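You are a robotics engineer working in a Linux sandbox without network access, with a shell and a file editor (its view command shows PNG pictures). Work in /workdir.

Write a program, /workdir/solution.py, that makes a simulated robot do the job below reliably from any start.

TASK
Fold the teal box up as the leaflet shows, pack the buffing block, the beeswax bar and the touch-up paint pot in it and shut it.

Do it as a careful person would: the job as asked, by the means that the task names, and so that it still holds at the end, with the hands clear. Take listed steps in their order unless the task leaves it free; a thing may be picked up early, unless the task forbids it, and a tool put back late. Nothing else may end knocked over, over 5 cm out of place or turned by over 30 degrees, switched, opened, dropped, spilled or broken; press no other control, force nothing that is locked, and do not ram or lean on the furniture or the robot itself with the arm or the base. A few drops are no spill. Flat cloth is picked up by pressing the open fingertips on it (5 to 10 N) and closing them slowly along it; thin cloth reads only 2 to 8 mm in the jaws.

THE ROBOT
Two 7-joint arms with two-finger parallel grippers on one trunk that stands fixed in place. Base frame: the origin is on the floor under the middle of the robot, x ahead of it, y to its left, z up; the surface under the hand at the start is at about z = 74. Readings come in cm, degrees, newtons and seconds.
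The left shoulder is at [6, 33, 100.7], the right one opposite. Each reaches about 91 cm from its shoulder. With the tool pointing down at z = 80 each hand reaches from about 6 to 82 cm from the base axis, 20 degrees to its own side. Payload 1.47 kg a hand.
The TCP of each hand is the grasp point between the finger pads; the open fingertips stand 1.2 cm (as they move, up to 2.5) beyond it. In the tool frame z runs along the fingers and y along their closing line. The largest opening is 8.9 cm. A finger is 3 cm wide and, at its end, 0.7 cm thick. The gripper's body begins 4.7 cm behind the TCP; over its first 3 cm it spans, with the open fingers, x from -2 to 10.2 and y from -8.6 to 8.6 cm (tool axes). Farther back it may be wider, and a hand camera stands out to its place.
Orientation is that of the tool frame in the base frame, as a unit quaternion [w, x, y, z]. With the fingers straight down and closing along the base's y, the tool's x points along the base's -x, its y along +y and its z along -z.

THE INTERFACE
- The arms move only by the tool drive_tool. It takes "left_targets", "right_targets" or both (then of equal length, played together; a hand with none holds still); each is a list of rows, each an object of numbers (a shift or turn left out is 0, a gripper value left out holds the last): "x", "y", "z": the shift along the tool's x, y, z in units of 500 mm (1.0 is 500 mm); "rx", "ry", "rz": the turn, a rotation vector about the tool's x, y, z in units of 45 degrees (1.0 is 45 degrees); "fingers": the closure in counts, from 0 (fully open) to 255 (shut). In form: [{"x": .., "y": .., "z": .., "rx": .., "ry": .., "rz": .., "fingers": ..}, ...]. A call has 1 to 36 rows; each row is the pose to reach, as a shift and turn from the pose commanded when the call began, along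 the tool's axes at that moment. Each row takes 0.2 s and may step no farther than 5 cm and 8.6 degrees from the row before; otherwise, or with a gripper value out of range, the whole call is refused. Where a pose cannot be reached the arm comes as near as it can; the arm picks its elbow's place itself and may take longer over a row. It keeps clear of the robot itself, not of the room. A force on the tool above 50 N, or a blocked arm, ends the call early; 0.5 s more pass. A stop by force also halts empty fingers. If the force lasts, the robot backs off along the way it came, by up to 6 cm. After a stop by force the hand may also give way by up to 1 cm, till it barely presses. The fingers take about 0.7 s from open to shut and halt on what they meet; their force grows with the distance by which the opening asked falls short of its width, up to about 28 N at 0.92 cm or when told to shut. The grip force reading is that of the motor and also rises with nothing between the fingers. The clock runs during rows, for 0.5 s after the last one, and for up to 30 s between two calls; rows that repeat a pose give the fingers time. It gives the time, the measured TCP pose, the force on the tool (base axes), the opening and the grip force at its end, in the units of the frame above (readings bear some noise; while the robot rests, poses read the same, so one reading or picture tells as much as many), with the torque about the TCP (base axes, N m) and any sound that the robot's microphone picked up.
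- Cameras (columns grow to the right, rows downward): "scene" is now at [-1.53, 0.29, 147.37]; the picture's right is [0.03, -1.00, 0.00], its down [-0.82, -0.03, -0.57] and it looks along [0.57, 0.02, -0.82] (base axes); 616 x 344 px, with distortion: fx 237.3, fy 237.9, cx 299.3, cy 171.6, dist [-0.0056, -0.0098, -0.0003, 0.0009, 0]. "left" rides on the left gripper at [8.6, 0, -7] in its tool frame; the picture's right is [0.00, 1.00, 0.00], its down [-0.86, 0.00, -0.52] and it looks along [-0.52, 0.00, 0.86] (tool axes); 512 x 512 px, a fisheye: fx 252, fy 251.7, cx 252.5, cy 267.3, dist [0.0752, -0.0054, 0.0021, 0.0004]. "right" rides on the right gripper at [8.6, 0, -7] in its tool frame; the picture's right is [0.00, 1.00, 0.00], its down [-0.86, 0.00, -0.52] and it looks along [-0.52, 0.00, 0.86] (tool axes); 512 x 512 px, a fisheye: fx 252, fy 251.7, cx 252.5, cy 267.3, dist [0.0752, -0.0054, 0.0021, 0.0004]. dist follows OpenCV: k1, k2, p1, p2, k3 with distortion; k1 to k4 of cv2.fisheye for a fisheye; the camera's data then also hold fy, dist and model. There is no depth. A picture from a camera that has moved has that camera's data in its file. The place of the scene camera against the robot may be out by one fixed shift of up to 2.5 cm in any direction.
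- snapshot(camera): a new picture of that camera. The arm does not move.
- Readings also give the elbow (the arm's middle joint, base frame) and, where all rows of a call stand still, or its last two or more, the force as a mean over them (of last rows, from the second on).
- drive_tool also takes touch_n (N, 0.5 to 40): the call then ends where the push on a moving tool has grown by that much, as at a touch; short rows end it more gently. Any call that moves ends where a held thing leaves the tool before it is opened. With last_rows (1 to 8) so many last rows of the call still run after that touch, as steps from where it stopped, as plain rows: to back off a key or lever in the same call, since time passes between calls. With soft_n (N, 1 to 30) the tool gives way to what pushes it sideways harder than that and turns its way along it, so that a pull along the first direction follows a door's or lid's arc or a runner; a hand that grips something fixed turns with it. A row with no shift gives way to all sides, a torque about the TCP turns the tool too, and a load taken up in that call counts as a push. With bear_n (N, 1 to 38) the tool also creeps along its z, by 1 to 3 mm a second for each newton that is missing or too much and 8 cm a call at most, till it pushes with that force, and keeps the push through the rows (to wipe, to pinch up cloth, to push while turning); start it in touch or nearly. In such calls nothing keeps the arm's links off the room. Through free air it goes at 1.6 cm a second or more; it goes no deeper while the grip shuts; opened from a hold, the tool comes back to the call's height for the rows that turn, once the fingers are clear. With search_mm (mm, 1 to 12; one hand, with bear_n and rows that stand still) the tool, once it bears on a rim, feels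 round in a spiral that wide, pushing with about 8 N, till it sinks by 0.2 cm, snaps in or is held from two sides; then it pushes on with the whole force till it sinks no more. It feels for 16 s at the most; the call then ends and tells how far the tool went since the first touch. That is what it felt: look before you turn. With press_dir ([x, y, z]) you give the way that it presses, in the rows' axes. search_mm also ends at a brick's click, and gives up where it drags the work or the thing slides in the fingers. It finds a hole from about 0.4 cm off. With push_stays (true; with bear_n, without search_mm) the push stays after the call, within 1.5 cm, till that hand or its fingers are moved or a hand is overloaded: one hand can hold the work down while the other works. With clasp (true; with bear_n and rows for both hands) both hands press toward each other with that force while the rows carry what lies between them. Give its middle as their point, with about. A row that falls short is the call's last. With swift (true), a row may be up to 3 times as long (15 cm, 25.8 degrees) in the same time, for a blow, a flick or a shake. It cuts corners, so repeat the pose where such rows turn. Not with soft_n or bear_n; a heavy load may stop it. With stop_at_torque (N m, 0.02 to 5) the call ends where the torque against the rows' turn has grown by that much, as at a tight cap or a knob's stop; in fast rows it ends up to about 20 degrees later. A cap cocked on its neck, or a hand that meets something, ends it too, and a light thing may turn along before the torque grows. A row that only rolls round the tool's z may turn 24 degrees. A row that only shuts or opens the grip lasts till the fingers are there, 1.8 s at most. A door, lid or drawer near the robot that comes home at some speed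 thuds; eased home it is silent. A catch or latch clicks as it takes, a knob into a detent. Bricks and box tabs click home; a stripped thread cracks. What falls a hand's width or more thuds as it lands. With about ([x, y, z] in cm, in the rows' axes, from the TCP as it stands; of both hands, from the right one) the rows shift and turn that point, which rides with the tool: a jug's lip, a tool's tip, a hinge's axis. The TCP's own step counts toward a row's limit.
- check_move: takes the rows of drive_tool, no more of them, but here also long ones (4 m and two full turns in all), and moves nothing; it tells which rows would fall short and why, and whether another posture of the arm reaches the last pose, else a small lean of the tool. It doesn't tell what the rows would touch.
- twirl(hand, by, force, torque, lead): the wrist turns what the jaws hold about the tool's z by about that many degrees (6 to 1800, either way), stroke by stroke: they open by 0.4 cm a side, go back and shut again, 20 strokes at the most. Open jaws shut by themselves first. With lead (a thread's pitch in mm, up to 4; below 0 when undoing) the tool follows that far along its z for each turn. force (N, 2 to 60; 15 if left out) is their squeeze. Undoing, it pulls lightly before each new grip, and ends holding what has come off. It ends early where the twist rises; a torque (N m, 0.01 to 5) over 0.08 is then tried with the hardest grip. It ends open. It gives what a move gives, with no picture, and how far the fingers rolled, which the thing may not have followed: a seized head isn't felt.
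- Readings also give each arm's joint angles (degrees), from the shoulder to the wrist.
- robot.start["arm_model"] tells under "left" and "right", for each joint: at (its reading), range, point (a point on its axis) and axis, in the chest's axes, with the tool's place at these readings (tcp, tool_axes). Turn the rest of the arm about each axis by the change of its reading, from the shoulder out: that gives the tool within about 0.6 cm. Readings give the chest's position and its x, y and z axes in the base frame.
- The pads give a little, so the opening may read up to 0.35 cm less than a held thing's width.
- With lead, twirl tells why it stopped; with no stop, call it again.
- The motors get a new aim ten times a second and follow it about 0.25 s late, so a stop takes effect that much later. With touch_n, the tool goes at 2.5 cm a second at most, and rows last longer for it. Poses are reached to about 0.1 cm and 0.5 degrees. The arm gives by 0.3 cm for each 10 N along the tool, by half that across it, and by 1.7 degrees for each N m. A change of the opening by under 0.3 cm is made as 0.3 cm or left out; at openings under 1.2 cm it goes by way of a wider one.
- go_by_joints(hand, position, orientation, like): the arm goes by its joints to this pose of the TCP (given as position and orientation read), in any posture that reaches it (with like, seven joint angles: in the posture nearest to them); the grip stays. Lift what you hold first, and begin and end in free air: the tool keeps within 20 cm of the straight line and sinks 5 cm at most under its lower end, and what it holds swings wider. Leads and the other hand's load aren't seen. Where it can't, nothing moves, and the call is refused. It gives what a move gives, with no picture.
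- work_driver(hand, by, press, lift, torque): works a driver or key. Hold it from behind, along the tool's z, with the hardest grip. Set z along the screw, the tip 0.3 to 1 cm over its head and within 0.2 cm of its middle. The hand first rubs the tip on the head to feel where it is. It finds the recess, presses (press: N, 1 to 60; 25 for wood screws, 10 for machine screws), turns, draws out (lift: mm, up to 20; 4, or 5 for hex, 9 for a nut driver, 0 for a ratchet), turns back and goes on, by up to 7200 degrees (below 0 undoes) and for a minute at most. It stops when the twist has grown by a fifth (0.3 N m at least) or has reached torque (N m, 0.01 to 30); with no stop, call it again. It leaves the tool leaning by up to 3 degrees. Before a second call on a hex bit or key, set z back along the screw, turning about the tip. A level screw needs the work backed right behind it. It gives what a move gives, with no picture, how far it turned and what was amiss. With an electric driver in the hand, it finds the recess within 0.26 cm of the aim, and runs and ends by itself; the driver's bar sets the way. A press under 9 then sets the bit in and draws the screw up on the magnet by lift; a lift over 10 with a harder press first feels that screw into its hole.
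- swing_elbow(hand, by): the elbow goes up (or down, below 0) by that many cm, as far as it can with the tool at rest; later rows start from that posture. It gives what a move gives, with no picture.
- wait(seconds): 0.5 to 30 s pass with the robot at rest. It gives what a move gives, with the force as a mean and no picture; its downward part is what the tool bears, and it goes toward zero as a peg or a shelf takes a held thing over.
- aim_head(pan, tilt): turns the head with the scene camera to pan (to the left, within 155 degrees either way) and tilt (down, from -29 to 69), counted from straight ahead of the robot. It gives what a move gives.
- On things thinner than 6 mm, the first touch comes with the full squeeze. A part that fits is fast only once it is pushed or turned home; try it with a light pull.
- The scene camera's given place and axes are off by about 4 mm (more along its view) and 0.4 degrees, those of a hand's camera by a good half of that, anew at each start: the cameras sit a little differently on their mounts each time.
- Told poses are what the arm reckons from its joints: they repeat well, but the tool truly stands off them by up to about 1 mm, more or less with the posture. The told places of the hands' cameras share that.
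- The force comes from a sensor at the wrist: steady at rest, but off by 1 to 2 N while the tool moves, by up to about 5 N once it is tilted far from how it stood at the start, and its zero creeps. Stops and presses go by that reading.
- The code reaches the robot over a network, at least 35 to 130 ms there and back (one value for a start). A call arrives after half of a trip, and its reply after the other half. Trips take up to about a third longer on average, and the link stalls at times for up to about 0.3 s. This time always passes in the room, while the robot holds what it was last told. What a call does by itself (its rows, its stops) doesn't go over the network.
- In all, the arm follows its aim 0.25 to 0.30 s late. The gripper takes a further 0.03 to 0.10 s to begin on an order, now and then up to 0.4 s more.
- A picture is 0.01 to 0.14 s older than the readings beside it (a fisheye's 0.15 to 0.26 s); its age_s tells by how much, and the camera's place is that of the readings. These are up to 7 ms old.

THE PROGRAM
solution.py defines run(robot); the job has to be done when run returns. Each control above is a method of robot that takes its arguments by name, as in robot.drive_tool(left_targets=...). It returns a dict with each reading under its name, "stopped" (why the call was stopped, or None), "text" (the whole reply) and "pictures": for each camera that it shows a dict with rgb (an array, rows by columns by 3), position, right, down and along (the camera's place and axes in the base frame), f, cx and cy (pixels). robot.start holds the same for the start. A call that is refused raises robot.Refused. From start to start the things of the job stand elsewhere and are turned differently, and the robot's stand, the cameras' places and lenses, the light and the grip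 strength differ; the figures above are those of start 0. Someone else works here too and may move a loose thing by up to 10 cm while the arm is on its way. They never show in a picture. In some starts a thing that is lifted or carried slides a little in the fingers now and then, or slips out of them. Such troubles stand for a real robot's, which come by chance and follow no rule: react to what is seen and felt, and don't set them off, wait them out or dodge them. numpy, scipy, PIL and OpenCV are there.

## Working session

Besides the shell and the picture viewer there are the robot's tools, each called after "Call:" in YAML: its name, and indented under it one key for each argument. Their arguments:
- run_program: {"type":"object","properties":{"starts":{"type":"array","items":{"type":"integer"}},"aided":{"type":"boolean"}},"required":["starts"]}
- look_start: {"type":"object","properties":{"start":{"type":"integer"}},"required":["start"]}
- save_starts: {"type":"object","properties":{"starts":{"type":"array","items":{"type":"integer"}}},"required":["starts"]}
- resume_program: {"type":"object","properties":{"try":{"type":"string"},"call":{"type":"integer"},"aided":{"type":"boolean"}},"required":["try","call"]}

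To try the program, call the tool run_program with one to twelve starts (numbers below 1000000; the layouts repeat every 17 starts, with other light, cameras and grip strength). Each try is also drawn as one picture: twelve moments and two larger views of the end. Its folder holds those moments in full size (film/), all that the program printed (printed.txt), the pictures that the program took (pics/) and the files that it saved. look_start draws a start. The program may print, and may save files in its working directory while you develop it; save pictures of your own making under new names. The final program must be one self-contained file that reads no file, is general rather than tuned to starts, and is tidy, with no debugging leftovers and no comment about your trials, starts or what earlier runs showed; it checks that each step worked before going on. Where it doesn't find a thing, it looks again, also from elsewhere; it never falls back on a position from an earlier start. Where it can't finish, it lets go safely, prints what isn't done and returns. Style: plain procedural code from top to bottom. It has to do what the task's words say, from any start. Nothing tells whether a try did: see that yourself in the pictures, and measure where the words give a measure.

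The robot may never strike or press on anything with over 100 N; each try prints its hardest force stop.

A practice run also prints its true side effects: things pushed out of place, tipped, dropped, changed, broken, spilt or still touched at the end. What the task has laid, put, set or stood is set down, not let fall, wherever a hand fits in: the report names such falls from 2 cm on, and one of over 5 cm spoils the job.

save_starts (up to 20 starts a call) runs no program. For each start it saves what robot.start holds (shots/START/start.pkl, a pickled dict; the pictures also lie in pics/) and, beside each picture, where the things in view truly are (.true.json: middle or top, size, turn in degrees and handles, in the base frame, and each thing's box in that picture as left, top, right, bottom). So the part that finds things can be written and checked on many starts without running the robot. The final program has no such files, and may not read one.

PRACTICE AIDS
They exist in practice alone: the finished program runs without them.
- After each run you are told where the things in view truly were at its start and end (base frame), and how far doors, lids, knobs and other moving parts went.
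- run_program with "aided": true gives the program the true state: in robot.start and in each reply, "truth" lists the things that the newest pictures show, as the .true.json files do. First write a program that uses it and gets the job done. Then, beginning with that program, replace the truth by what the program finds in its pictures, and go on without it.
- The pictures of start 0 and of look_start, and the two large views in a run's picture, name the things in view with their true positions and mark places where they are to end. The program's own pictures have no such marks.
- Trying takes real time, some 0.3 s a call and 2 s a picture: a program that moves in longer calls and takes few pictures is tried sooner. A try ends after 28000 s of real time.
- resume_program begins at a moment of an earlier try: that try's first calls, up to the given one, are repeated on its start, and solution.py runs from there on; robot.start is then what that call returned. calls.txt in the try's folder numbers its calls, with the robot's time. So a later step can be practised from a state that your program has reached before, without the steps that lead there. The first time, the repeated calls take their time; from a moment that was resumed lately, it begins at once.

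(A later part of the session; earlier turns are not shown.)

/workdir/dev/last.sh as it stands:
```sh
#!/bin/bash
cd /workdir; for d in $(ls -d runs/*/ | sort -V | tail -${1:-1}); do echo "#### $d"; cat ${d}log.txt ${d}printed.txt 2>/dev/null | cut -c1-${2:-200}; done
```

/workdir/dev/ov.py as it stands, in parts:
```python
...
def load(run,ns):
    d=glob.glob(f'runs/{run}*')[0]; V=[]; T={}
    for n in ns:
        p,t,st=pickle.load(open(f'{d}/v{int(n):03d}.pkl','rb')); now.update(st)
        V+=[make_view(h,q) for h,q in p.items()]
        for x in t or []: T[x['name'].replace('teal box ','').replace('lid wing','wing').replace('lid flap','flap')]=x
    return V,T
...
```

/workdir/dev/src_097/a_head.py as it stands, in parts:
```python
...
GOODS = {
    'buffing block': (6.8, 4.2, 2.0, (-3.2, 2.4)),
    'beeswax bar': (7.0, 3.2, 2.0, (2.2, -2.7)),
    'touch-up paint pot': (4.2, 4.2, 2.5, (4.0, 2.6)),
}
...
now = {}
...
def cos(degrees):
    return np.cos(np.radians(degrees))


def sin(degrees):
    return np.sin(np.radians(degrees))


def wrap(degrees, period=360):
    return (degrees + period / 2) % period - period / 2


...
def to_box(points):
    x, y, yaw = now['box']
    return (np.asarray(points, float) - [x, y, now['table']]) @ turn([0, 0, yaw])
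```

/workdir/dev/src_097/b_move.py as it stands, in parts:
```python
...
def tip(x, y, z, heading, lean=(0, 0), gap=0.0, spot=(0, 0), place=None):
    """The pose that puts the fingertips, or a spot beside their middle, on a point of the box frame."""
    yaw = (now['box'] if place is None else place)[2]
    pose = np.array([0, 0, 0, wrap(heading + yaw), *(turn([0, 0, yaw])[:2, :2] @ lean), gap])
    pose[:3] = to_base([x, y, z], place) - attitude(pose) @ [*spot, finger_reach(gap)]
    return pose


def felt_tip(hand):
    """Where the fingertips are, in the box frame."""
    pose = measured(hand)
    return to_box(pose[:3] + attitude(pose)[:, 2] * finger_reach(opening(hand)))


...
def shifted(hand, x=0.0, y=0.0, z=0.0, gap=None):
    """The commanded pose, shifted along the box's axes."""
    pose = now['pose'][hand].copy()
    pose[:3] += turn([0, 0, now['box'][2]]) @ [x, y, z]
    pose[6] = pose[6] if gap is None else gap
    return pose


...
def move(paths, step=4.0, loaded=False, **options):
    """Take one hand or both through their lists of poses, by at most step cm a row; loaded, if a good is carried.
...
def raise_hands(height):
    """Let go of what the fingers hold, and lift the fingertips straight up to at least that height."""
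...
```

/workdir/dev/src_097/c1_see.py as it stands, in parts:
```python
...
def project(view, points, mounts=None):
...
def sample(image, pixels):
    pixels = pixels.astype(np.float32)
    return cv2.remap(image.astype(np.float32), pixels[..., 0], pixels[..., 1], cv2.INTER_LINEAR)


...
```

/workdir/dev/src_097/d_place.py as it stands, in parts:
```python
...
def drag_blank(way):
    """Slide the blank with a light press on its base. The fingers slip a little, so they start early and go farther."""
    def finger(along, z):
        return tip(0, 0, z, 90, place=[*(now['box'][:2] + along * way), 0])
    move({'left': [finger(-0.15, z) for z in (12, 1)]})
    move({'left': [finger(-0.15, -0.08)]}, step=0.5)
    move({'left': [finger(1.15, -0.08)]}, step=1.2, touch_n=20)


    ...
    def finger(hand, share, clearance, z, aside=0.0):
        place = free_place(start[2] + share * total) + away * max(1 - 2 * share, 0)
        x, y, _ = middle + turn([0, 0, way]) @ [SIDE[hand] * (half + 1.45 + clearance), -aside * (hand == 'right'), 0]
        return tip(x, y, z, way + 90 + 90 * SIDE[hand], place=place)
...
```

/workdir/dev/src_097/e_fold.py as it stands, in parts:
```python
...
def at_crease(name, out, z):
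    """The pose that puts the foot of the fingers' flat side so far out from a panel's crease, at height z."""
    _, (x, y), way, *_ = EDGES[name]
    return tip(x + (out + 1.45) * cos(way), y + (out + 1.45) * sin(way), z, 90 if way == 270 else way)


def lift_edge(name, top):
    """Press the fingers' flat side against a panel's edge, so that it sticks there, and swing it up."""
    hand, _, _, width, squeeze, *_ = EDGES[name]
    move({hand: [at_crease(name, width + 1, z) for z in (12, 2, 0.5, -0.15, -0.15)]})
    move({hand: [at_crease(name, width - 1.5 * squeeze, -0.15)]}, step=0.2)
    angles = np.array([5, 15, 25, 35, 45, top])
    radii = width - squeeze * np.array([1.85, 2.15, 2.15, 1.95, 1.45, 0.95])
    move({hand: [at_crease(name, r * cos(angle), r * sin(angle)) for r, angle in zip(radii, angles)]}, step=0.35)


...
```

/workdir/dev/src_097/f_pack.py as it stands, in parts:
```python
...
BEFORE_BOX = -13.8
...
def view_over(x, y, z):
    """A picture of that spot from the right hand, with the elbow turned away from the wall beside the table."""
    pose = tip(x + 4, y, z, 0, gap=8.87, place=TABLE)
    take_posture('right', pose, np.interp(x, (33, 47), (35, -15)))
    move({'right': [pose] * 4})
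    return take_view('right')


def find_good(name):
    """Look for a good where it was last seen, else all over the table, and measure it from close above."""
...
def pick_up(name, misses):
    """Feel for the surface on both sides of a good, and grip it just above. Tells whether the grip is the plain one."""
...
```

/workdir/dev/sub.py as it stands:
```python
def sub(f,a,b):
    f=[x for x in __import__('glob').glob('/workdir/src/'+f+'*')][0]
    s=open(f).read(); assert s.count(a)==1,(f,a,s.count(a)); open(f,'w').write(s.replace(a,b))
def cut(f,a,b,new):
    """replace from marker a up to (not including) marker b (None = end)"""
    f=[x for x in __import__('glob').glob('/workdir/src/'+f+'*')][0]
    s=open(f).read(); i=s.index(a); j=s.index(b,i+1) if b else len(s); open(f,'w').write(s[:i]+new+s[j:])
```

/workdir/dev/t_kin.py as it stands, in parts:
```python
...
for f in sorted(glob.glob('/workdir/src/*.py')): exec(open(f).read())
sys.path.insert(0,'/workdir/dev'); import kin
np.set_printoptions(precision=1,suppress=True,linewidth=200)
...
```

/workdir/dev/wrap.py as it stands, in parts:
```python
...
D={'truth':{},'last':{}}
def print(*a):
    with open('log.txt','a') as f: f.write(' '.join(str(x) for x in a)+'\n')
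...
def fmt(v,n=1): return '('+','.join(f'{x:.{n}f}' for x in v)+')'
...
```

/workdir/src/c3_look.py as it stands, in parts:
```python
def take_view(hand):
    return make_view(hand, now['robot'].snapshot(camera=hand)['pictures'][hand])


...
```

Call:
run_program:
  starts: [48]
  aided: true

```text
start 48: the program ran to its end; ended at 195 s after 79 calls; force stops 0; side effects: none; picture: runs/099_start48/film.png
truly, at the start (base frame, cm): teal box middle [62.3, 22.2, 74.1], turned -28.0 degrees; buffing block middle [42.4, -21.8, 75.9], turned -15.0 degrees; teal box inside top [62.4, 22.3, 74.3], turned -28.0 degrees; beeswax bar middle [43.8, -13.9, 75.9], turned -4.0 degrees; touch-up paint pot middle [45.1, -6.0, 76.1], turned -10.0 degrees; small goods board middle [43.8, -13.9, 74.4], turned -10.0 degrees; teal box left front ear middle [47.9, 18.5, 74.1], turned to -0.0 degrees (shut 90.0, open 0.0); teal box left side middle [52.6, 27.3, 74.1], turned to 0.0 degrees (shut 90.0, open 0.0); teal box inner wall middle [55.2, 8.7, 74.1], turned to 0.0 degrees (shut 90.0, open 0.0); teal box front wall middle [57.7, 13.5, 74.1], turned to -0.0 degrees (shut 90.0, open 0.0); teal box wall top middle [56.5, 11.1, 74.1], turned to -0.0 degrees (shut 90.0, open 0.0); teal box left back ear middle [57.2, 36.0, 74.1], turned to 0.0 degrees (shut 90.0, open 0.0); teal box right front ear middle [67.4, 8.1, 74.1], turned to -0.0 degrees (shut 90.0, open 0.0); teal box back wall middle [66.9, 30.8, 74.1], turned to -0.0 degrees (shut 90.0, open 0.0)
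truly, at the end (base frame, cm): teal box middle [44.3, 21.7, 74.1], turned -83.0 degrees; buffing block middle [42.4, -21.8, 75.9], turned -15.0 degrees; teal box inside top [44.5, 21.7, 74.3], turned -83.0 degrees; beeswax bar middle [43.8, -13.9, 75.9], turned -4.0 degrees; touch-up paint pot middle [45.1, -6.0, 76.1], turned -10.0 degrees; teal box left back ear middle [52.7, 32.3, 76.5], turned to -17.4 degrees (shut 90.0, open 0.0); teal box left side middle [43.3, 30.4, 76.6], turned to 88.4 degrees (shut 90.0, open 0.0); teal box right side middle [45.6, 10.7, 74.2], turned to 0.1 degrees (shut 90.0, open 0.0); teal box right back ear middle [55.3, 11.9, 74.2], turned to 0.1 degrees (shut 90.0, open 0.0); teal box left lid wing middle [62.4, 34.0, 74.2], turned to 0.0 degrees (shut 90.0, open 0.0); teal box right front ear middle [35.7, 9.5, 74.2], turned to 0.1 degrees (shut 90.0, open 0.0); teal box back wall middle [54.1, 22.9, 74.1], turned to -0.0 degrees (shut 90.0, open 0.0); teal box left front ear middle [33.4, 30.0, 76.5], turned to -17.4 degrees (shut 90.0, open 0.0); teal box right lid wing middle [64.8, 14.1, 74.2], turned to 0.1 degrees (shut 90.0, open 0.0); teal box lid middle [63.3, 24.0, 74.2], turned to 0.0 degrees (shut 90.0, open 0.0); teal box front wall middle [34.5, 20.5, 74.2], turned to 0.0 degrees (shut 90.0, open 0.0)
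truly, parts that move: teal box left front ear turns from 90 (shut) to 0 (open) degrees: -0 at the start, -34.6 to -0 on the way, -17.4 at the end; teal box left side turns from 90 (shut) to 0 (open) degrees: 0 at the start, -0.1 to 148.1 on the way, 88.4 at the end; teal box inner wall turns from 90 (shut) to 0 (open) degrees: 0 at the start, 0 to 0 on the way, -0 at the end; teal box front wall turns from 90 (shut) to 0 (open) degrees: -0 at the start, -0 to 0.1 on the way, 0 at the end; teal box wall top turns from 90 (shut) to 0 (open) degrees: -0 at the start, -0 to -0 on the way, -0 at the end; teal box left back ear turns from 90 (shut) to 0 (open) degrees: 0 at the start, -34.5 to 0.1 on the way, -17.4 at the end; teal box right front ear turns from 90 (shut) to 0 (open) degrees: -0 at the start, -0 to 0.1 on the way, 0.1 at the end; teal box back wall turns from 90 (shut) to 0 (open) degrees: -0 at the start, -0.2 to 0.1 on the way, -0 at the end
```

```bash
cd /workdir && dev/last.sh 1 | cut -c1-260 | tail -32
```

```text
#### runs/099_start48/
  8 found 0.99 (62.5,22.4,-28.3) off=(-0.1,-0.2,0.1),0.3,t0
    room 29.5 85.5 2.3 {'bar': '(43.7,-13.5,175.5)', 'ock': '(42.3,-21.5,164.5)', 'pot': '(45.1,-5.7,0.0)'}
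 25 calib 0.98 (0.02,0.19,-0.03,-0.10,0.00,-0.12) (-0.20,-0.20,-0.33,-0.14,0.38,-0.68)
== 27 survey( (62,22,-28)
 35 found 1.00 (49.9,28.7,-34.0) off=(0.2,0.0,0.1),0.0,t0
 43 found 1.00 (47.7,29.9,-35.1)
 51 found 1.00 (46.9,26.0,-45.4)
 59 found 0.99 (44.2,21.7,-82.8)
== 59 lay_bla (44,22,-83)
 65 hold       off=(-0.2,0.2,0.1),-0.2,t0 r:(3.5,0.2,0.4)F(5,-1,26)
 66 lift_edge  off=(-0.2,0.2,0.1),-0.2,t0 l:(-15.9,-0.1,-0.1)F(-0,0,1)
 67 lift_edge  off=(-0.2,0.2,0.1),-0.2,t0 l:(-15.1,-0.1,-0.1)F(-19,-1,2)
 68 lift_edge  LS=60 off=(0.1,0.3,0.1),-0.2,t0 l:(-12.5,-0.0,4.1)F(-9,-3,8)
 69 overfold   LS=26 off=(0.1,0.3,0.1),-0.2,t0 l:(-15.6,-0.1,0.8)F(0,0,0)
 70 overfold   LS=57 off=(0.1,0.3,0.1),-0.2,t0 l:(-12.8,-0.0,2.9)F(-6,-2,3)
 71 overfold   LS=145 LF=-22 LB=-22 off=(0.1,0.3,0.1),-0.2,t0 l:(-7.3,0.0,2.2)F(-6,-6,14)
 73 overfold   LS=88 LF=-17 LB=-17 off=(-0.0,0.3,0.1),-0.2,t0 l:(-14.9,-0.0,3.0)F(0,0,0)
 79 look 0.99 LS~96/88 LF~-18/-17 LB~-18/-17
== 79 crease( (44,22,-83)
```

```bash
cd /workdir && cat > solution.py <<'EOF'
def run(robot):
    print(robot.start['text'][:1100])
    raise SystemExit
EOF
```

```text
(no output)
```

Call:
resume_program:
  try: "runs/098_start48"
  call: 66

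```text
start 48: the program ran to its end; ended at 139 s after 0 calls; force stops 1, the hardest at 50 N; side effects: care box is still touched; picture: runs/100_start48/film.png
truly, at the start (base frame, cm): teal box middle [62.3, 22.2, 74.1], turned -28.0 degrees; buffing block middle [42.4, -21.8, 75.9], turned -15.0 degrees; teal box inside top [62.4, 22.3, 74.3], turned -28.0 degrees; beeswax bar middle [43.8, -13.9, 75.9], turned -4.0 degrees; touch-up paint pot middle [45.1, -6.0, 76.1], turned -10.0 degrees; small goods board middle [43.8, -13.9, 74.4], turned -10.0 degrees; teal box left front ear middle [47.9, 18.5, 74.1], turned to -0.0 degrees (shut 90.0, open 0.0); teal box left side middle [52.6, 27.3, 74.1], turned to 0.0 degrees (shut 90.0, open 0.0); teal box inner wall middle [55.2, 8.7, 74.1], turned to 0.0 degrees (shut 90.0, open 0.0); teal box front wall middle [57.7, 13.5, 74.1], turned to -0.0 degrees (shut 90.0, open 0.0); teal box wall top middle [56.5, 11.1, 74.1], turned to -0.0 degrees (shut 90.0, open 0.0); teal box left back ear middle [57.2, 36.0, 74.1], turned to 0.0 degrees (shut 90.0, open 0.0); teal box right front ear middle [67.4, 8.1, 74.1], turned to -0.0 degrees (shut 90.0, open 0.0); teal box back wall middle [66.9, 30.8, 74.1], turned to -0.0 degrees (shut 90.0, open 0.0)
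truly, at the end (base frame, cm): teal box middle [44.2, 21.8, 74.1], turned -83.0 degrees; buffing block middle [42.4, -21.8, 75.9], turned -15.0 degrees; teal box inside top [44.4, 21.8, 74.3], turned -83.0 degrees; beeswax bar middle [43.8, -13.9, 75.9], turned -4.0 degrees; touch-up paint pot middle [45.1, -6.0, 76.1], turned -10.0 degrees; teal box left side middle [43.0, 32.8, 74.2], turned to 0.0 degrees (shut 90.0, open 0.0); teal box right side middle [45.5, 10.8, 74.2], turned to 0.1 degrees (shut 90.0, open 0.0); teal box left front ear middle [33.0, 31.6, 74.2], turned to 0.1 degrees (shut 90.0, open 0.0); teal box front wall middle [34.5, 20.7, 74.2], turned to 0.0 degrees (shut 90.0, open 0.0); teal box back wall middle [54.0, 22.9, 74.1], turned to 0.0 degrees (shut 90.0, open 0.0); teal box left back ear middle [52.7, 33.9, 74.2], turned to 0.1 degrees (shut 90.0, open 0.0); teal box right back ear middle [55.2, 12.0, 74.2], turned to 0.2 degrees (shut 90.0, open 0.0); teal box right front ear middle [35.6, 9.7, 74.2], turned to 0.1 degrees (shut 90.0, open 0.0); teal box wall top middle [31.8, 20.4, 74.2], turned to -0.0 degrees (shut 90.0, open 0.0); teal box inner wall middle [29.1, 20.0, 74.2], turned to -0.0 degrees (shut 90.0, open 0.0); teal box lid middle [63.2, 24.0, 74.1], turned to -0.0 degrees (shut 90.0, open 0.0)
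truly, parts that move: teal box left front ear turns from 90 (shut) to 0 (open) degrees: -0 at the start, -0 to 0.1 on the way, 0.1 at the end; teal box left side turns from 90 (shut) to 0 (open) degrees: 0 at the start, -0.1 to 0.1 on the way, 0 at the end; teal box inner wall turns from 90 (shut) to 0 (open) degrees: 0 at the start, 0 to 0 on the way, -0 at the end; teal box front wall turns from 90 (shut) to 0 (open) degrees: -0 at the start, -0 to -0 on the way, 0 at the end; teal box wall top turns from 90 (shut) to 0 (open) degrees: -0 at the start, -0 to -0 on the way, -0 at the end; teal box left back ear turns from 90 (shut) to 0 (open) degrees: 0 at the start, 0 to 0.1 on the way, 0.1 at the end; teal box right front ear turns from 90 (shut) to 0 (open) degrees: -0 at the start, -0 to 0.1 on the way, 0.1 at the end; teal box back wall turns from 90 (shut) to 0 (open) degrees: -0 at the start, -0.1 to 0.1 on the way, 0 at the end
time: 138.7
left_position: [42.1, 37.34, 76.44]
left_orientation: [0.001, 0.664, 0.748, 0.0]
left_wrist_force: [-0.3, -0.2, 1.3]
left_moment: [-0.03, -0.02, 0.0]
left_opening: 0.0
left_gripper_force: 17.3
left_joint angles: [-17.5, 5.4, 10.2, 151.1, -2.2, 23.5, 91.5]
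left_elbow: [13.81, 34.51, 129.4]
right_position: [44.78, 17.6, 76.93]
right_orientation: [-0.076, 0.743, -0.662, -0.071]
right_wrist_force: [-0.7, -1.0, 2.3]
right_moment: [-0.03, 0.03, -0.01]
right_opening: 0.0
right_gripper_force: 14.9
right_joint angles: [32.6, 43.2, 21.2, 95.4, -10.6, 35.2, 139.0]
right_elbow: [24.9, -18.68, 118.71]
left joints allow a turn about the tool's z of: [270.0, -80.0]
chest position: [0.01, 0.0, 100.7]
chest axes: [[1.0, 0.0, 0.0], [0.0, 1.0, 0.0], [0.0, 0.0, 1.0]]
head pan, tilt: [4.4, 53.6]
stops so far: 1, the hardest at 50 N
stopped in row 13 (left hand): the force on the tool passed its limit at 50 N (the readings are from after the stop); the commanded pose is now the measured one
```

```bash
cd /workdir && cat > /tmp/ed.py <<'EOF'
import sys; sys.path.insert(0,'/workdir/dev')
from sub import *
sub('e_',"""    move({hand: [at_crease(name, width + 1, z) for z in (12, 2, 0.5, -0.15, -0.15)]})
    move({hand: [at_crease(name, width - 1.5 * squeeze, -0.15)]}, step=0.2)
""","""    move({hand: [at_crease(name, width + 1, z) for z in (12, 2, 0.6)]})
    move({hand: [at_crease(name, out, -0.15) for out in (width + 1, width + 1, width - 1.5 * squeeze)]}, step=0.2)
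""")
sub('d_',"""finger(-0.15, -0.08)]}, step=0.5)""","""finger(-0.15, -0.08)]}, step=0.3)""")
EOF
python3 /tmp/ed.py; python3 dev/mk2.py 0:13
```

```text
(no output)
```

Call:
run_program:
  starts: [59]
  aided: true

```text
start 59: the program ran to its end; ended at 584 s after 256 calls; force stops 0; side effects: none; picture: runs/101_start59/film.png
truly, at the start (base frame, cm): teal box middle [49.1, 13.9, 74.1], turned 24.0 degrees; buffing block middle [29.2, -27.9, 75.9], turned -76.0 degrees; teal box inside top [49.1, 14.1, 74.3], turned 24.0 degrees; beeswax bar middle [36.7, -25.3, 75.9], turned -65.0 degrees; touch-up paint pot middle [44.3, -22.6, 76.1], turned -71.0 degrees; teal box left side middle [39.0, 9.5, 74.1], turned to 0.0 degrees (shut 90.0, open 0.0); teal box back wall middle [45.2, 22.9, 74.1], turned to -0.0 degrees (shut 90.0, open 0.0); teal box left back ear middle [35.1, 18.4, 74.1], turned to 0.0 degrees (shut 90.0, open 0.0); teal box front wall middle [53.1, 4.9, 74.1], turned to -0.0 degrees (shut 90.0, open 0.0); teal box left front ear middle [43.0, 0.3, 74.1], turned to -0.0 degrees (shut 90.0, open 0.0); teal box wall top middle [54.2, 2.4, 74.1], turned to -0.0 degrees (shut 90.0, open 0.0); teal box right side middle [59.3, 18.4, 74.1], turned to 0.0 degrees (shut 90.0, open 0.0); teal box inner wall middle [55.3, 0.0, 74.1], turned to 0.0 degrees (shut 90.0, open 0.0); small goods board middle [36.7, -25.3, 74.4], turned -71.0 degrees; teal box right back ear middle [55.3, 27.3, 74.1], turned to 0.0 degrees (shut 90.0, open 0.0); teal box lid middle [41.5, 31.5, 74.1], turned to 0.0 degrees (shut 90.0, open 0.0)
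truly, at the end (base frame, cm): teal box middle [39.8, 16.3, 74.1], turned 0.0 degrees; buffing block middle [29.2, -27.9, 75.9], turned -76.0 degrees; teal box inside top [39.8, 16.5, 74.3], turned 0.0 degrees; beeswax bar middle [36.7, -25.3, 75.9], turned -65.0 degrees; touch-up paint pot middle [44.3, -22.6, 76.1], turned -71.0 degrees; teal box lid flap middle [39.9, 39.1, 86.3], turned to 61.9 degrees (shut 90.0, open 0.0); teal box lid middle [39.9, 33.4, 80.7], turned to -5.9 degrees (shut 90.0, open 0.0); teal box wall top middle [39.7, 9.2, 79.0], turned to 85.6 degrees (shut 90.0, open 0.0); teal box right lid wing middle [47.6, 32.6, 82.4], turned to 102.9 degrees (shut 90.0, open 0.0); teal box left lid wing middle [31.8, 32.7, 82.4], turned to 93.8 degrees (shut 90.0, open 0.0); teal box inner wall middle [39.7, 9.6, 76.6], turned to 93.5 degrees (shut 90.0, open 0.0); teal box front wall middle [39.7, 8.9, 76.6], turned to 89.4 degrees (shut 90.0, open 0.0); teal box right side middle [48.4, 16.2, 76.6], turned to 90.6 degrees (shut 90.0, open 0.0); teal box left side middle [31.1, 16.3, 76.6], turned to 90.8 degrees (shut 90.0, open 0.0); teal box back wall middle [39.8, 25.6, 75.6], turned to 37.8 degrees (shut 90.0, open 0.0); teal box right back ear middle [45.7, 23.3, 76.5], turned to 91.0 degrees (shut 90.0, open 0.0)
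truly, parts that move: teal box left side turns from 90 (shut) to 0 (open) degrees: 0 at the start, -0.1 to 151.4 on the way, 90.8 at the end; teal box back wall turns from 90 (shut) to 0 (open) degrees: -0 at the start, -0.2 to 37.8 on the way, 37.8 at the end; teal box left back ear turns from 90 (shut) to 0 (open) degrees: 0 at the start, -47.6 to 172 on the way, 90.7 at the end; teal box front wall turns from 90 (shut) to 0 (open) degrees: -0 at the start, -0 to 90.6 on the way, 89.4 at the end; teal box left front ear turns from 90 (shut) to 0 (open) degrees: -0 at the start, -47.7 to 168.4 on the way, 89.6 at the end; teal box wall top turns from 90 (shut) to 0 (open) degrees: -0 at the start, -0 to 98.8 on the way, 85.6 at the end; teal box right side turns from 90 (shut) to 0 (open) degrees: 0 at the start, -0.1 to 151.1 on the way, 90.6 at the end; teal box inner wall turns from 90 (shut) to 0 (open) degrees: 0 at the start, 0 to 109.3 on the way, 93.5 at the end
```

```bash
cd /workdir && python3 dev/brief.py 1 | tail -20
```

```text
#### 101_start59
    room 18.5 76.0 -14.6 {'pot': '(44.2,-22.6,0.0)', 'bar': '(36.7,-25.3,114.5)', 'ock': '(29.1,-27.9,103.5)'}
marks 1@25 2@42 3@61 4@80 5@97 6@114 7@129 8@166 9@196 10@214 11@224 12@243 13@256
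```

```bash
cd /workdir && cat > dev/x_drop.py <<'EOF'


def drop(name, x, y, heading=0):
    find_good(name)
    pick_up(name, 0)
    move({'right': [shifted('right', z=7 - felt_tip('right')[2]), tip(x, BEFORE_BOX, 7, heading), tip(x, y, 7, heading)]}, step=2.5)
    move({'right': [shifted('right', gap=8.8)] * 5})
    now['goods'][name] = now['pose']['right'][[0, 1, 3]]
    raise_hands(14)
    view_over(*now['goods'][name][:2], 14)
    t = D['truth'][name]
    print('   dropped', name, y, 'at', fmt(to_box(t['centre'])), 'yaw', t['yaw'], 'tilt', t['tilt'], 'call', D['n'])
    return t['tilt']


def drops(name, x, ys):
    for y in ys:
        if drop(name, x, y) > 20:
            return
EOF
python3 dev/mk2.py 101_start59@256 dev/x_drop.py "drops('buffing block',-4.5,(-8,-8.6,-6))" "drops('beeswax bar',4,(-6.2,-8,-8.4))" "drops('touch-up paint pot',3,(-8,-8.6,-6))"
```

```text
runs/101_start59 256
```

Call:
resume_program:
  try: "runs/101_start59"
  call: 256
  aided: true

```text
start 59: the program ran to its end; ended at 654 s after 36 calls; force stops 0; side effects: care wax was dropped, not set down; care buffer was dropped, not set down; care paint was dropped, not set down; buffing block was let fall 5 cm into its place; beeswax bar was let fall 6 cm into its place; touch-up paint pot was let fall 6 cm into its place; picture: runs/102_start59/film.png
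truly, at the start (base frame, cm): teal box middle [49.1, 13.9, 74.1], turned 24.0 degrees; buffing block middle [29.2, -27.9, 75.9], turned -76.0 degrees; teal box inside top [49.1, 14.1, 74.3], turned 24.0 degrees; beeswax bar middle [36.7, -25.3, 75.9], turned -65.0 degrees; touch-up paint pot middle [44.3, -22.6, 76.1], turned -71.0 degrees; teal box left side middle [39.0, 9.5, 74.1], turned to 0.0 degrees (shut 90.0, open 0.0); teal box back wall middle [45.2, 22.9, 74.1], turned to -0.0 degrees (shut 90.0, open 0.0); teal box left back ear middle [35.1, 18.4, 74.1], turned to 0.0 degrees (shut 90.0, open 0.0); teal box front wall middle [53.1, 4.9, 74.1], turned to -0.0 degrees (shut 90.0, open 0.0); teal box left front ear middle [43.0, 0.3, 74.1], turned to -0.0 degrees (shut 90.0, open 0.0); teal box wall top middle [54.2, 2.4, 74.1], turned to -0.0 degrees (shut 90.0, open 0.0); teal box right side middle [59.3, 18.4, 74.1], turned to 0.0 degrees (shut 90.0, open 0.0); teal box inner wall middle [55.3, 0.0, 74.1], turned to 0.0 degrees (shut 90.0, open 0.0); small goods board middle [36.7, -25.3, 74.4], turned -71.0 degrees; teal box right back ear middle [55.3, 27.3, 74.1], turned to 0.0 degrees (shut 90.0, open 0.0); teal box lid middle [41.5, 31.5, 74.1], turned to 0.0 degrees (shut 90.0, open 0.0)
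truly, at the end (base frame, cm): teal box middle [39.7, 16.4, 74.1], turned -1.0 degrees; buffing block middle [35.2, 7.1, 76.1], turned -7.0 degrees; teal box inside top [39.7, 16.5, 74.3], turned -1.0 degrees; beeswax bar middle [44.0, 13.4, 75.3], turned 0.0 degrees; touch-up paint pot middle [42.0, 3.2, 75.2], turned 67.0 degrees; teal box lid flap middle [40.0, 39.2, 86.3], turned to 61.9 degrees (shut 90.0, open 0.0); teal box wall top middle [39.6, 9.3, 79.0], turned to 85.7 degrees (shut 90.0, open 0.0); teal box right front ear middle [45.3, 9.2, 76.5], turned to 89.6 degrees (shut 90.0, open 0.0); teal box inner wall middle [39.6, 9.6, 76.6], turned to 93.5 degrees (shut 90.0, open 0.0); teal box front wall middle [39.6, 8.9, 76.6], turned to 89.4 degrees (shut 90.0, open 0.0); teal box right side middle [48.3, 16.3, 76.6], turned to 90.6 degrees (shut 90.0, open 0.0); teal box lid middle [39.9, 33.5, 80.7], turned to -6.0 degrees (shut 90.0, open 0.0); teal box left lid wing middle [31.8, 32.9, 82.4], turned to 93.8 degrees (shut 90.0, open 0.0); teal box right lid wing middle [47.7, 32.7, 82.4], turned to 102.9 degrees (shut 90.0, open 0.0); teal box left front ear middle [33.9, 9.3, 76.5], turned to 89.6 degrees (shut 90.0, open 0.0); teal box right back ear middle [45.7, 23.3, 76.5], turned to 91.0 degrees (shut 90.0, open 0.0)
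truly, parts that move: teal box left side turns from 90 (shut) to 0 (open) degrees: 0 at the start, -0.1 to 151.4 on the way, 90.8 at the end; teal box back wall turns from 90 (shut) to 0 (open) degrees: -0 at the start, -0.2 to 37.8 on the way, 37.5 at the end; teal box left back ear turns from 90 (shut) to 0 (open) degrees: 0 at the start, -47.6 to 172 on the way, 90.7 at the end; teal box front wall turns from 90 (shut) to 0 (open) degrees: -0 at the start, -0 to 90.6 on the way, 89.4 at the end; teal box left front ear turns from 90 (shut) to 0 (open) degrees: -0 at the start, -47.7 to 168.4 on the way, 89.6 at the end; teal box wall top turns from 90 (shut) to 0 (open) degrees: -0 at the start, -0 to 98.8 on the way, 85.7 at the end; teal box right side turns from 90 (shut) to 0 (open) degrees: 0 at the start, -0.1 to 151.1 on the way, 90.6 at the end; teal box inner wall turns from 90 (shut) to 0 (open) degrees: 0 at the start, 0 to 109.3 on the way, 93.5 at the end
```

```bash
cd /workdir && dev/last.sh 1 | cut -c1-220 | tail -32; ls runs/102*/ | tr '\n' ' '
```

```text
#### runs/102_start59/
259 find ock (29.3,-27.8,105.0) true (29.2,-27.9,75.9,-76.0,0.0)
   dropped buffing block -8 at (-4.5,-9.2,2.1) yaw -7.0 tilt 90 call 268
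== 268 drops(' (40,16,0)
271 find bar (36.8,-25.2,114.5) true (36.7,-25.2,75.9,-65.0,0.0)
   dropped beeswax bar -6.2 at (4.3,-2.9,1.3) yaw 0.0 tilt 180 call 280
== 280 drops(' (40,16,0)
283 find pot (44.3,-22.5,0.0) true (44.3,-22.6,76.1,-71.0,0.0)
   dropped touch-up paint pot -8 at (2.3,-13.1,1.2) yaw 67.0 tilt 180 call 292
== 292 drops(' (40,16,0)
calls.txt film film.png log.txt pics printed.txt solution.py state268.pkl state280.pkl state292.pkl v259.pkl v268.pkl v271.pkl v280.pkl v283.pkl v292.pkl 
```

```bash
cd /workdir && cp -r runs/102_start59 dev/drop102 2>/dev/null; ls runs/102_start59/pics | grep png | tr '\n' ' '; python3 - <<'EOF'
from PIL import Image, ImageDraw
import glob
fs=sorted(glob.glob('/workdir/runs/102_start59/pics/*_right.png'))
fs=[f for f in fs][-5:]; fs=[fs[0],fs[2],fs[4]]
W=Image.new('RGB',(3*420,420))
for k,f in enumerate(fs):
    im=Image.open(f).crop((106,80,406,380)).resize((420,420),Image.LANCZOS).point(lambda v:min(255,int(v*1.6))); W.paste(im,(k*420,0))
W.save('/workdir/pics/a.png')
EOF
```

```text
295_right.png 299_right.png 308_right.png 311_right.png 321_right.png 324_right.png 334_right.png 
```

View /workdir/pics/a.png

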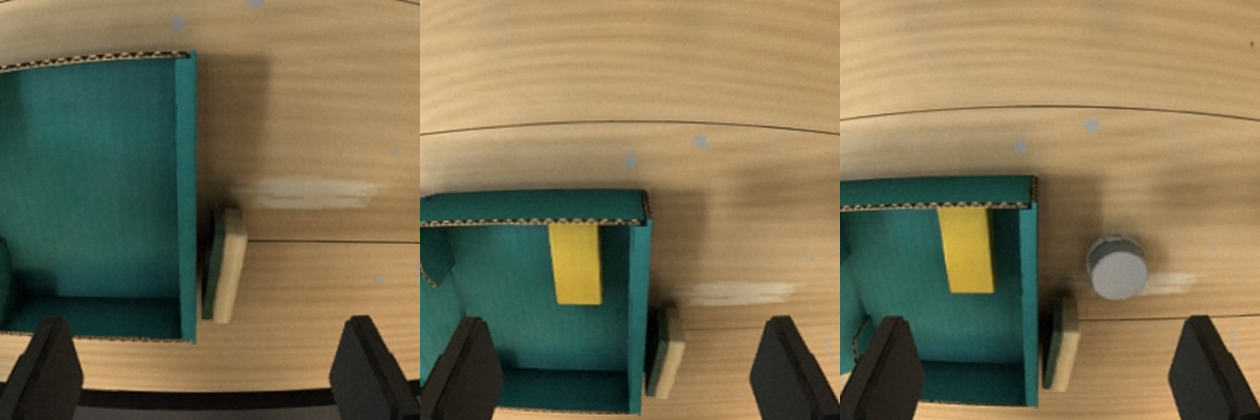

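```bash
cd /workdir && cat > src/c2_goods.py <<'EOF'
def level_patch(view, centre, size, cell, height):
    """The colours seen on a level plane round centre, its cells' x and y, and which of them lie within size cm."""
    span = np.arange(-size - 5, size + 5, cell)
    x, y = np.meshgrid(centre[0] + span, centre[1] + span, indexing='ij')
    pixels = project(view, np.dstack([x, y, np.full_like(x, now['table'] + height)]))
    return sample(view['rgb'], pixels), x, y, (np.hypot(x - centre[0], y - centre[1]) < size) & (pixels[..., 1] < 400)


def top_filters(length, width, cell, angle):
    """Filters for an oblong or round top: the step inward across each of its four sides, and the mean of its middle."""
    reach = np.arange(-int(5 / cell), int(5 / cell) + 1) * cell
    x, y = np.meshgrid(reach, reach, indexing='ij')
    u, v = x * cos(angle) + y * sin(angle), y * cos(angle) - x * sin(angle)
    if length > width:
        sides = [(s * u - length / 2, abs(v) < width / 2 - 0.2) for s in (-1, 1)]
        sides += [(s * v - width / 2, abs(u) < length / 2 - 0.2) for s in (-1, 1)]
    else:
        sides = [(np.hypot(u, v) - width / 2, part) for part in (u > abs(v), -u > abs(v), v > abs(u), -v > abs(u))]
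    steps = []
    for outside, part in sides:
        inner, outer = (np.maximum(0.25 - abs(outside + shift), 0) * part for shift in (0.25, -0.25))
        steps.append(inner / inner.sum() - outer / outer.sum())
    core = (abs(u) < length / 2 - 0.7) & (abs(v) < width / 2 - 0.7)
    return steps, core / core.sum()


def best_cell(contrasts, allowed, x, y):
    """The score, x and y of the allowed cell where all four sides stand out best."""
    score = (0.7 * np.min(contrasts, axis=0) + 0.3 * np.mean(contrasts, axis=0)) * allowed
    k = score.argmax()
    return score.flat[k], x.flat[k], y.flat[k]


def match_upright(view, name, centre, size, cell, angles, support):
    """The best place for a good's own top, which is brighter than its surroundings: score, x, y and angle."""
    length, width, height, _ = GOODS[name]
    rgb, x, y, near = level_patch(view, centre, size, cell, support + height)
    light = np.log(rgb[..., 0] + rgb[..., 1] + 20)
    yellow = (rgb[..., 0] - rgb[..., 2]) / (rgb.sum(axis=2) + 20)
    matches = []
    for angle in angles if length > width else [0]:
        steps, core = top_filters(length, width, cell, angle)
        is_white = cv2.filter2D(yellow, -1, core) < 0.065
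        contrasts = [cv2.filter2D(light, -1, step) for step in steps]
        matches.append((*best_cell(contrasts, near & (is_white != (name == 'buffing block')), x, y), angle))
    return max(matches)


def match_tipped(views, name, shape, centre, size, cell, angles, support):
    """The best place for a top of that shape and of any colour, away from the other goods: score, x, y and angle."""
    length, width, height = shape
    patches = [level_patch(view, centre, size, cell, support + height) for view in views]
    colours = [np.log(patch[0] + 10) for patch in patches]
    _, x, y, near = patches[0]
    for other, place in now['goods'].items():
        near &= (other == name) | (np.hypot(x - place[0], y - place[1]) > 2.8)
    matches = []
    for angle in angles if length > width else [0]:
        contrasts = [np.linalg.norm(cv2.filter2D(np.mean(colours, axis=0), -1, step), axis=2)
                     for step in top_filters(length, width, cell, angle)[0]]
        matches.append((*best_cell(contrasts, near, x, y), angle))
    return max(matches)


def spot_goods(view, centre, size, support):
    """The x, y and angle of each upright good that lies within size cm of centre, on a support of about that height."""
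    candidates = []
    for name in GOODS:
        _, x, y, angle = match_upright(view, name, centre, size + 3, 0.25, range(0, 180, 8), support)
        candidates.append((*match_upright(view, name, (x, y), 1, 0.1, angle + np.arange(-8, 9, 1.5), support), name))
    found = {}
    for score, x, y, angle, name in sorted(candidates, reverse=True):
        if score > 0.22 and all(np.hypot(x - other[0], y - other[1]) > 2.8 for other in found.values()):
            found[name] = np.array([x, y, angle])
    return {name: place for name, place in found.items() if np.linalg.norm(place[:2] - centre) < size}
EOF
cat > dev/x_pairs.py <<'EOF'


def pair(name, dx=0, dy=0):
    c = D['truth'][name]['centre']
    raise_hands(14)
    a = view_over(c[0] + dx - 4, c[1] + dy, 14)
    move({'right': [now['pose']['right'] + [0, 0, 0, 180, 0, 0, 0]] * 4})
    b = take_view('right')
    now['goods'].update({n: np.array([*D['truth'][n]['centre'][:2], 0]) for n in GOODS if n in D['truth']})
    pickle.dump(([{k: v[k] for k in v} for v in (a, b)], name, dict(D['truth'][name]), (c[0] + dx, c[1] + dy), {k: v for k, v in now.items() if k not in ('robot', 'reply')}), open(f'pair{D["n"]}.pkl', 'wb'))
EOF
python3 dev/mk2.py 102_start59@292 dev/x_pairs.py "for n in GOODS: pair(n); pair(n,1,2.5); pair(n,-2,-4)"
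```

```text
runs/102_start59 292
```

Call:
resume_program:
  try: "runs/102_start59"
  call: 292
  aided: true

```text
start 59: the program ran to its end; ended at 754 s after 45 calls; force stops 0; side effects: care wax was dropped, not set down; care buffer was dropped, not set down; care paint was dropped, not set down; buffing block was let fall 5 cm into its place; beeswax bar was let fall 6 cm into its place; touch-up paint pot was let fall 6 cm into its place; picture: runs/103_start59/film.png
truly, at the start (base frame, cm): teal box middle [49.1, 13.9, 74.1], turned 24.0 degrees; buffing block middle [29.2, -27.9, 75.9], turned -76.0 degrees; teal box inside top [49.1, 14.1, 74.3], turned 24.0 degrees; beeswax bar middle [36.7, -25.3, 75.9], turned -65.0 degrees; touch-up paint pot middle [44.3, -22.6, 76.1], turned -71.0 degrees; teal box left side middle [39.0, 9.5, 74.1], turned to 0.0 degrees (shut 90.0, open 0.0); teal box back wall middle [45.2, 22.9, 74.1], turned to -0.0 degrees (shut 90.0, open 0.0); teal box left back ear middle [35.1, 18.4, 74.1], turned to 0.0 degrees (shut 90.0, open 0.0); teal box front wall middle [53.1, 4.9, 74.1], turned to -0.0 degrees (shut 90.0, open 0.0); teal box left front ear middle [43.0, 0.3, 74.1], turned to -0.0 degrees (shut 90.0, open 0.0); teal box wall top middle [54.2, 2.4, 74.1], turned to -0.0 degrees (shut 90.0, open 0.0); teal box right side middle [59.3, 18.4, 74.1], turned to 0.0 degrees (shut 90.0, open 0.0); teal box inner wall middle [55.3, 0.0, 74.1], turned to 0.0 degrees (shut 90.0, open 0.0); small goods board middle [36.7, -25.3, 74.4], turned -71.0 degrees; teal box right back ear middle [55.3, 27.3, 74.1], turned to 0.0 degrees (shut 90.0, open 0.0); teal box lid middle [41.5, 31.5,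 74.1], turned to 0.0 degrees (shut 90.0, open 0.0)
truly, at the end (base frame, cm): teal box middle [39.7, 16.4, 74.1], turned -1.0 degrees; buffing block middle [35.2, 7.1, 76.1], turned -7.0 degrees; teal box inside top [39.7, 16.5, 74.3], turned -1.0 degrees; beeswax bar middle [44.0, 13.4, 75.3], turned 0.0 degrees; touch-up paint pot middle [42.0, 3.2, 75.2], turned 67.0 degrees; teal box lid flap middle [40.0, 39.2, 86.3], turned to 61.9 degrees (shut 90.0, open 0.0); teal box wall top middle [39.6, 9.3, 79.0], turned to 85.7 degrees (shut 90.0, open 0.0); teal box lid middle [39.9, 33.5, 80.7], turned to -6.0 degrees (shut 90.0, open 0.0); teal box front wall middle [39.6, 8.9, 76.6], turned to 89.4 degrees (shut 90.0, open 0.0); teal box left lid wing middle [31.8, 32.9, 82.4], turned to 93.8 degrees (shut 90.0, open 0.0); teal box right lid wing middle [47.7, 32.7, 82.4], turned to 102.9 degrees (shut 90.0, open 0.0); teal box inner wall middle [39.6, 9.6, 76.6], turned to 93.5 degrees (shut 90.0, open 0.0); teal box right side middle [48.3, 16.3, 76.6], turned to 90.6 degrees (shut 90.0, open 0.0); teal box left side middle [31.1, 16.5, 76.6], turned to 90.8 degrees (shut 90.0, open 0.0); teal box back wall middle [39.8, 25.7, 75.6], turned to 37.5 degrees (shut 90.0, open 0.0); teal box left back ear middle [33.9, 23.5, 76.5], turned to 90.7 degrees (shut 90.0, open 0.0)
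truly, parts that move: teal box left side turns from 90 (shut) to 0 (open) degrees: 0 at the start, 0 to 90.8 on the way, 90.8 at the end; teal box back wall turns from 90 (shut) to 0 (open) degrees: -0 at the start, -0 to 37.8 on the way, 37.5 at the end; teal box left back ear turns from 90 (shut) to 0 (open) degrees: 0 at the start, 0 to 90.7 on the way, 90.7 at the end; teal box front wall turns from 90 (shut) to 0 (open) degrees: -0 at the start, -0 to 89.4 on the way, 89.4 at the end; teal box left front ear turns from 90 (shut) to 0 (open) degrees: -0 at the start, -0 to -0 on the way, -0 at the end; teal box wall top turns from 90 (shut) to 0 (open) degrees: -0 at the start, -0 to 85.7 on the way, 85.7 at the end; teal box right side turns from 90 (shut) to 0 (open) degrees: 0 at the start, 0 to 90.6 on the way, 90.6 at the end; teal box inner wall turns from 90 (shut) to 0 (open) degrees: 0 at the start, 0 to 93.5 on the way, 93.5 at the end
```

```bash
cd /workdir && dev/last.sh 1 | cut -c1-220 | tail; cat > dev/t_tip.py <<'EOF'
import glob,pickle,sys,time
exec('\n'.join(open(f).read() for f in sorted(glob.glob('/workdir/src/*.py'))))
for f in sorted(f for a in sys.argv[1:] for f in glob.glob(f'/workdir/runs/{a}*/pair*.pkl')):
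    views,name,t,c,st=pickle.load(open(f,'rb')); now.update(st)
    L,W,H=GOODS[name][:3]; out=[]; t0=time.time()
    for shape in ((L,W,H),(L,H,W if L>W else W/2)):
        for sup in (0.15,):
            _,x,y,a=match_tipped(views,name,shape,c,10,0.25,range(0,180,8),sup)
            s,x,y,a=match_tipped(views,name,shape,(x,y),1,0.1,a+np.arange(-8,9,1.5),sup)
            out.append(f"{s:.2f} d=({x-t['centre'][0]:.1f},{y-t['centre'][1]:.1f}) a={wrap(a-t['yaw'],180):.0f}")
    print(f[14:17],name[-3:],t['tilt'],' | '.join(out),f'{time.time()-t0:.1f}s')
EOF
python3 dev/t_tip.py 103
```

```text
#### runs/103_start59/
== 337 for n i (40,16,0)
103 ock 90 0.30 d=(8.2,3.5) a=-6 | 0.47 d=(-0.0,-0.0) a=4 1.0s
103 ock 90 0.30 d=(8.3,3.4) a=-7 | 0.40 d=(9.7,3.6) a=4 1.0s
103 ock 90 0.25 d=(-0.6,0.7) a=6 | 0.59 d=(-0.2,0.0) a=2 1.0s
103 bar 180 1.17 d=(-0.1,0.1) a=-0 | 0.50 d=(-0.6,0.1) a=12 1.0s
103 bar 180 1.32 d=(-0.1,0.1) a=-0 | 0.51 d=(-0.5,0.2) a=14 0.9s
103 bar 180 1.19 d=(-0.1,0.1) a=-0 | 0.47 d=(-0.6,-0.0) a=-12 1.1s
103 pot 180 0.44 d=(-0.1,0.1) a=-67 | 0.29 d=(-0.8,9.7) a=27 0.6s
103 pot 180 0.45 d=(-0.0,0.1) a=-67 | 0.33 d=(6.6,8.5) a=-29 0.6s
103 pot 180 0.50 d=(-0.1,0.1) a=-67 | 0.37 d=(-4.2,5.5) a=72 0.5s
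```

```bash
cd /workdir && cat > /tmp/ed.py <<'EOF'
import sys; sys.path.insert(0,'/workdir/dev')
from sub import *
cut('c2',"def match_tipped","def spot_goods",'''def match_tipped(views, name, shape, centre, size, cell, angles, support):
    """The best place for a top of that shape, of any colour but teal, off the other goods: score, x, y and angle."""
    length, width, height = shape
    patches = [level_patch(view, centre, size, cell, support + height) for view in views]
    colour = np.mean([np.log(patch[0] + 10) for patch in patches], axis=0)
    _, x, y, near = patches[0]
    for other, place in now['goods'].items():
        near &= (other == name) | (np.hypot(x - place[0], y - place[1]) > 3.2)
    matches = []
    for angle in angles if length > width else [0]:
        steps, core = top_filters(length, width, cell, angle)
        is_teal = cv2.filter2D(colour[..., 2] - colour[..., 0], -1, core) > 0.3
        contrasts = [np.linalg.norm(cv2.filter2D(colour, -1, step), axis=2).clip(0, 0.7) for step in steps]
        matches.append((*best_cell(contrasts, near & ~is_teal, x, y), angle))
    return max(matches)


''')
EOF
python3 /tmp/ed.py; cat > dev/t_tip.py <<'EOF'
import glob,pickle,sys,time
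exec('\n'.join(open(f).read() for f in sorted(glob.glob('/workdir/src/*.py'))))
for f in sorted(f for a in sys.argv[1:] for f in glob.glob(f'/workdir/runs/{a}*/pair*.pkl')):
    views,name,t,c,st=pickle.load(open(f,'rb')); now.update(st)
    L,W,H=GOODS[name][:3]; out=[]; neg=[]
    for nm in (name,'none'):
      for shape in ((L,W,H),(L,H,W if L>W else W/2)):
        r=[]
        for sup in (0.15,0.9):
            _,x,y,a=match_tipped(views,nm,shape,c,10,0.25,range(0,180,8),sup)
            r.append((*match_tipped(views,nm,shape,(x,y),1,0.1,a+np.arange(-8,9,1.5),sup),sup))
        s,x,y,a,sup=max(r)
        if nm==name: out.append(f"{s:.2f} d=({x-t['centre'][0]:.1f},{y-t['centre'][1]:.1f}) a={wrap(a-t['yaw'],180):.0f} s{sup}")
        else: neg.append(f"{s:.2f}@{np.round(to_box([x,y,0])[:2])}")
    print(f[14:17],name[-3:],t['tilt'],' | '.join(out),'  neg',*neg)
EOF
python3 dev/t_tip.py 103
```

```text
103 ock 90 0.26 d=(-0.7,1.0) a=2 s0.15 | 0.48 d=(-0.1,-0.0) a=4 s0.15   neg 0.24@[ 3. -9.] 0.43@[ 1. -4.]
103 ock 90 0.25 d=(4.4,2.7) a=61 s0.9 | 0.37 d=(-0.0,-0.1) a=7 s0.15   neg 0.25@[-0. -6.] 0.33@[ 6. -6.]
103 ock 90 0.25 d=(6.7,-0.1) a=-2 s0.9 | 0.54 d=(-0.2,0.0) a=2 s0.15   neg 0.25@[ 2. -9.] 0.28@[-1. -9.]
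103 bar 180 0.70 d=(-0.2,0.0) a=9 s0.15 | 0.50 d=(-0.9,0.1) a=12 s0.9   neg 0.27@[ 8. -5.] 0.41@[ 8. -5.]
103 bar 180 0.70 d=(-0.1,0.1) a=-10 s0.15 | 0.49 d=(-0.8,0.3) a=12 s0.9   neg 0.25@[ 7. -4.] 0.49@[ 8. -5.]
103 bar 180 0.70 d=(-0.4,-0.0) a=-9 s0.15 | 0.47 d=(0.4,-0.1) a=-12 s0.15   neg 0.28@[ 1. -7.] 0.34@[ 6. -6.]
103 pot 180 0.44 d=(-0.1,0.1) a=-67 s0.15 | 0.35 d=(6.2,7.7) a=72 s0.9   neg 0.29@[ 8. -5.] 0.35@[ 9. -5.]
103 pot 180 0.45 d=(-0.0,0.1) a=-67 s0.15 | 0.39 d=(5.7,8.9) a=-24 s0.9   neg 0.26@[-0. -8.] 0.39@[ 8. -4.]
103 pot 180 0.50 d=(-0.1,0.1) a=-67 s0.15 | 0.36 d=(-3.4,5.4) a=73 s0.15   neg 0.22@[  5. -11.] 0.36@[-1. -8.]
```

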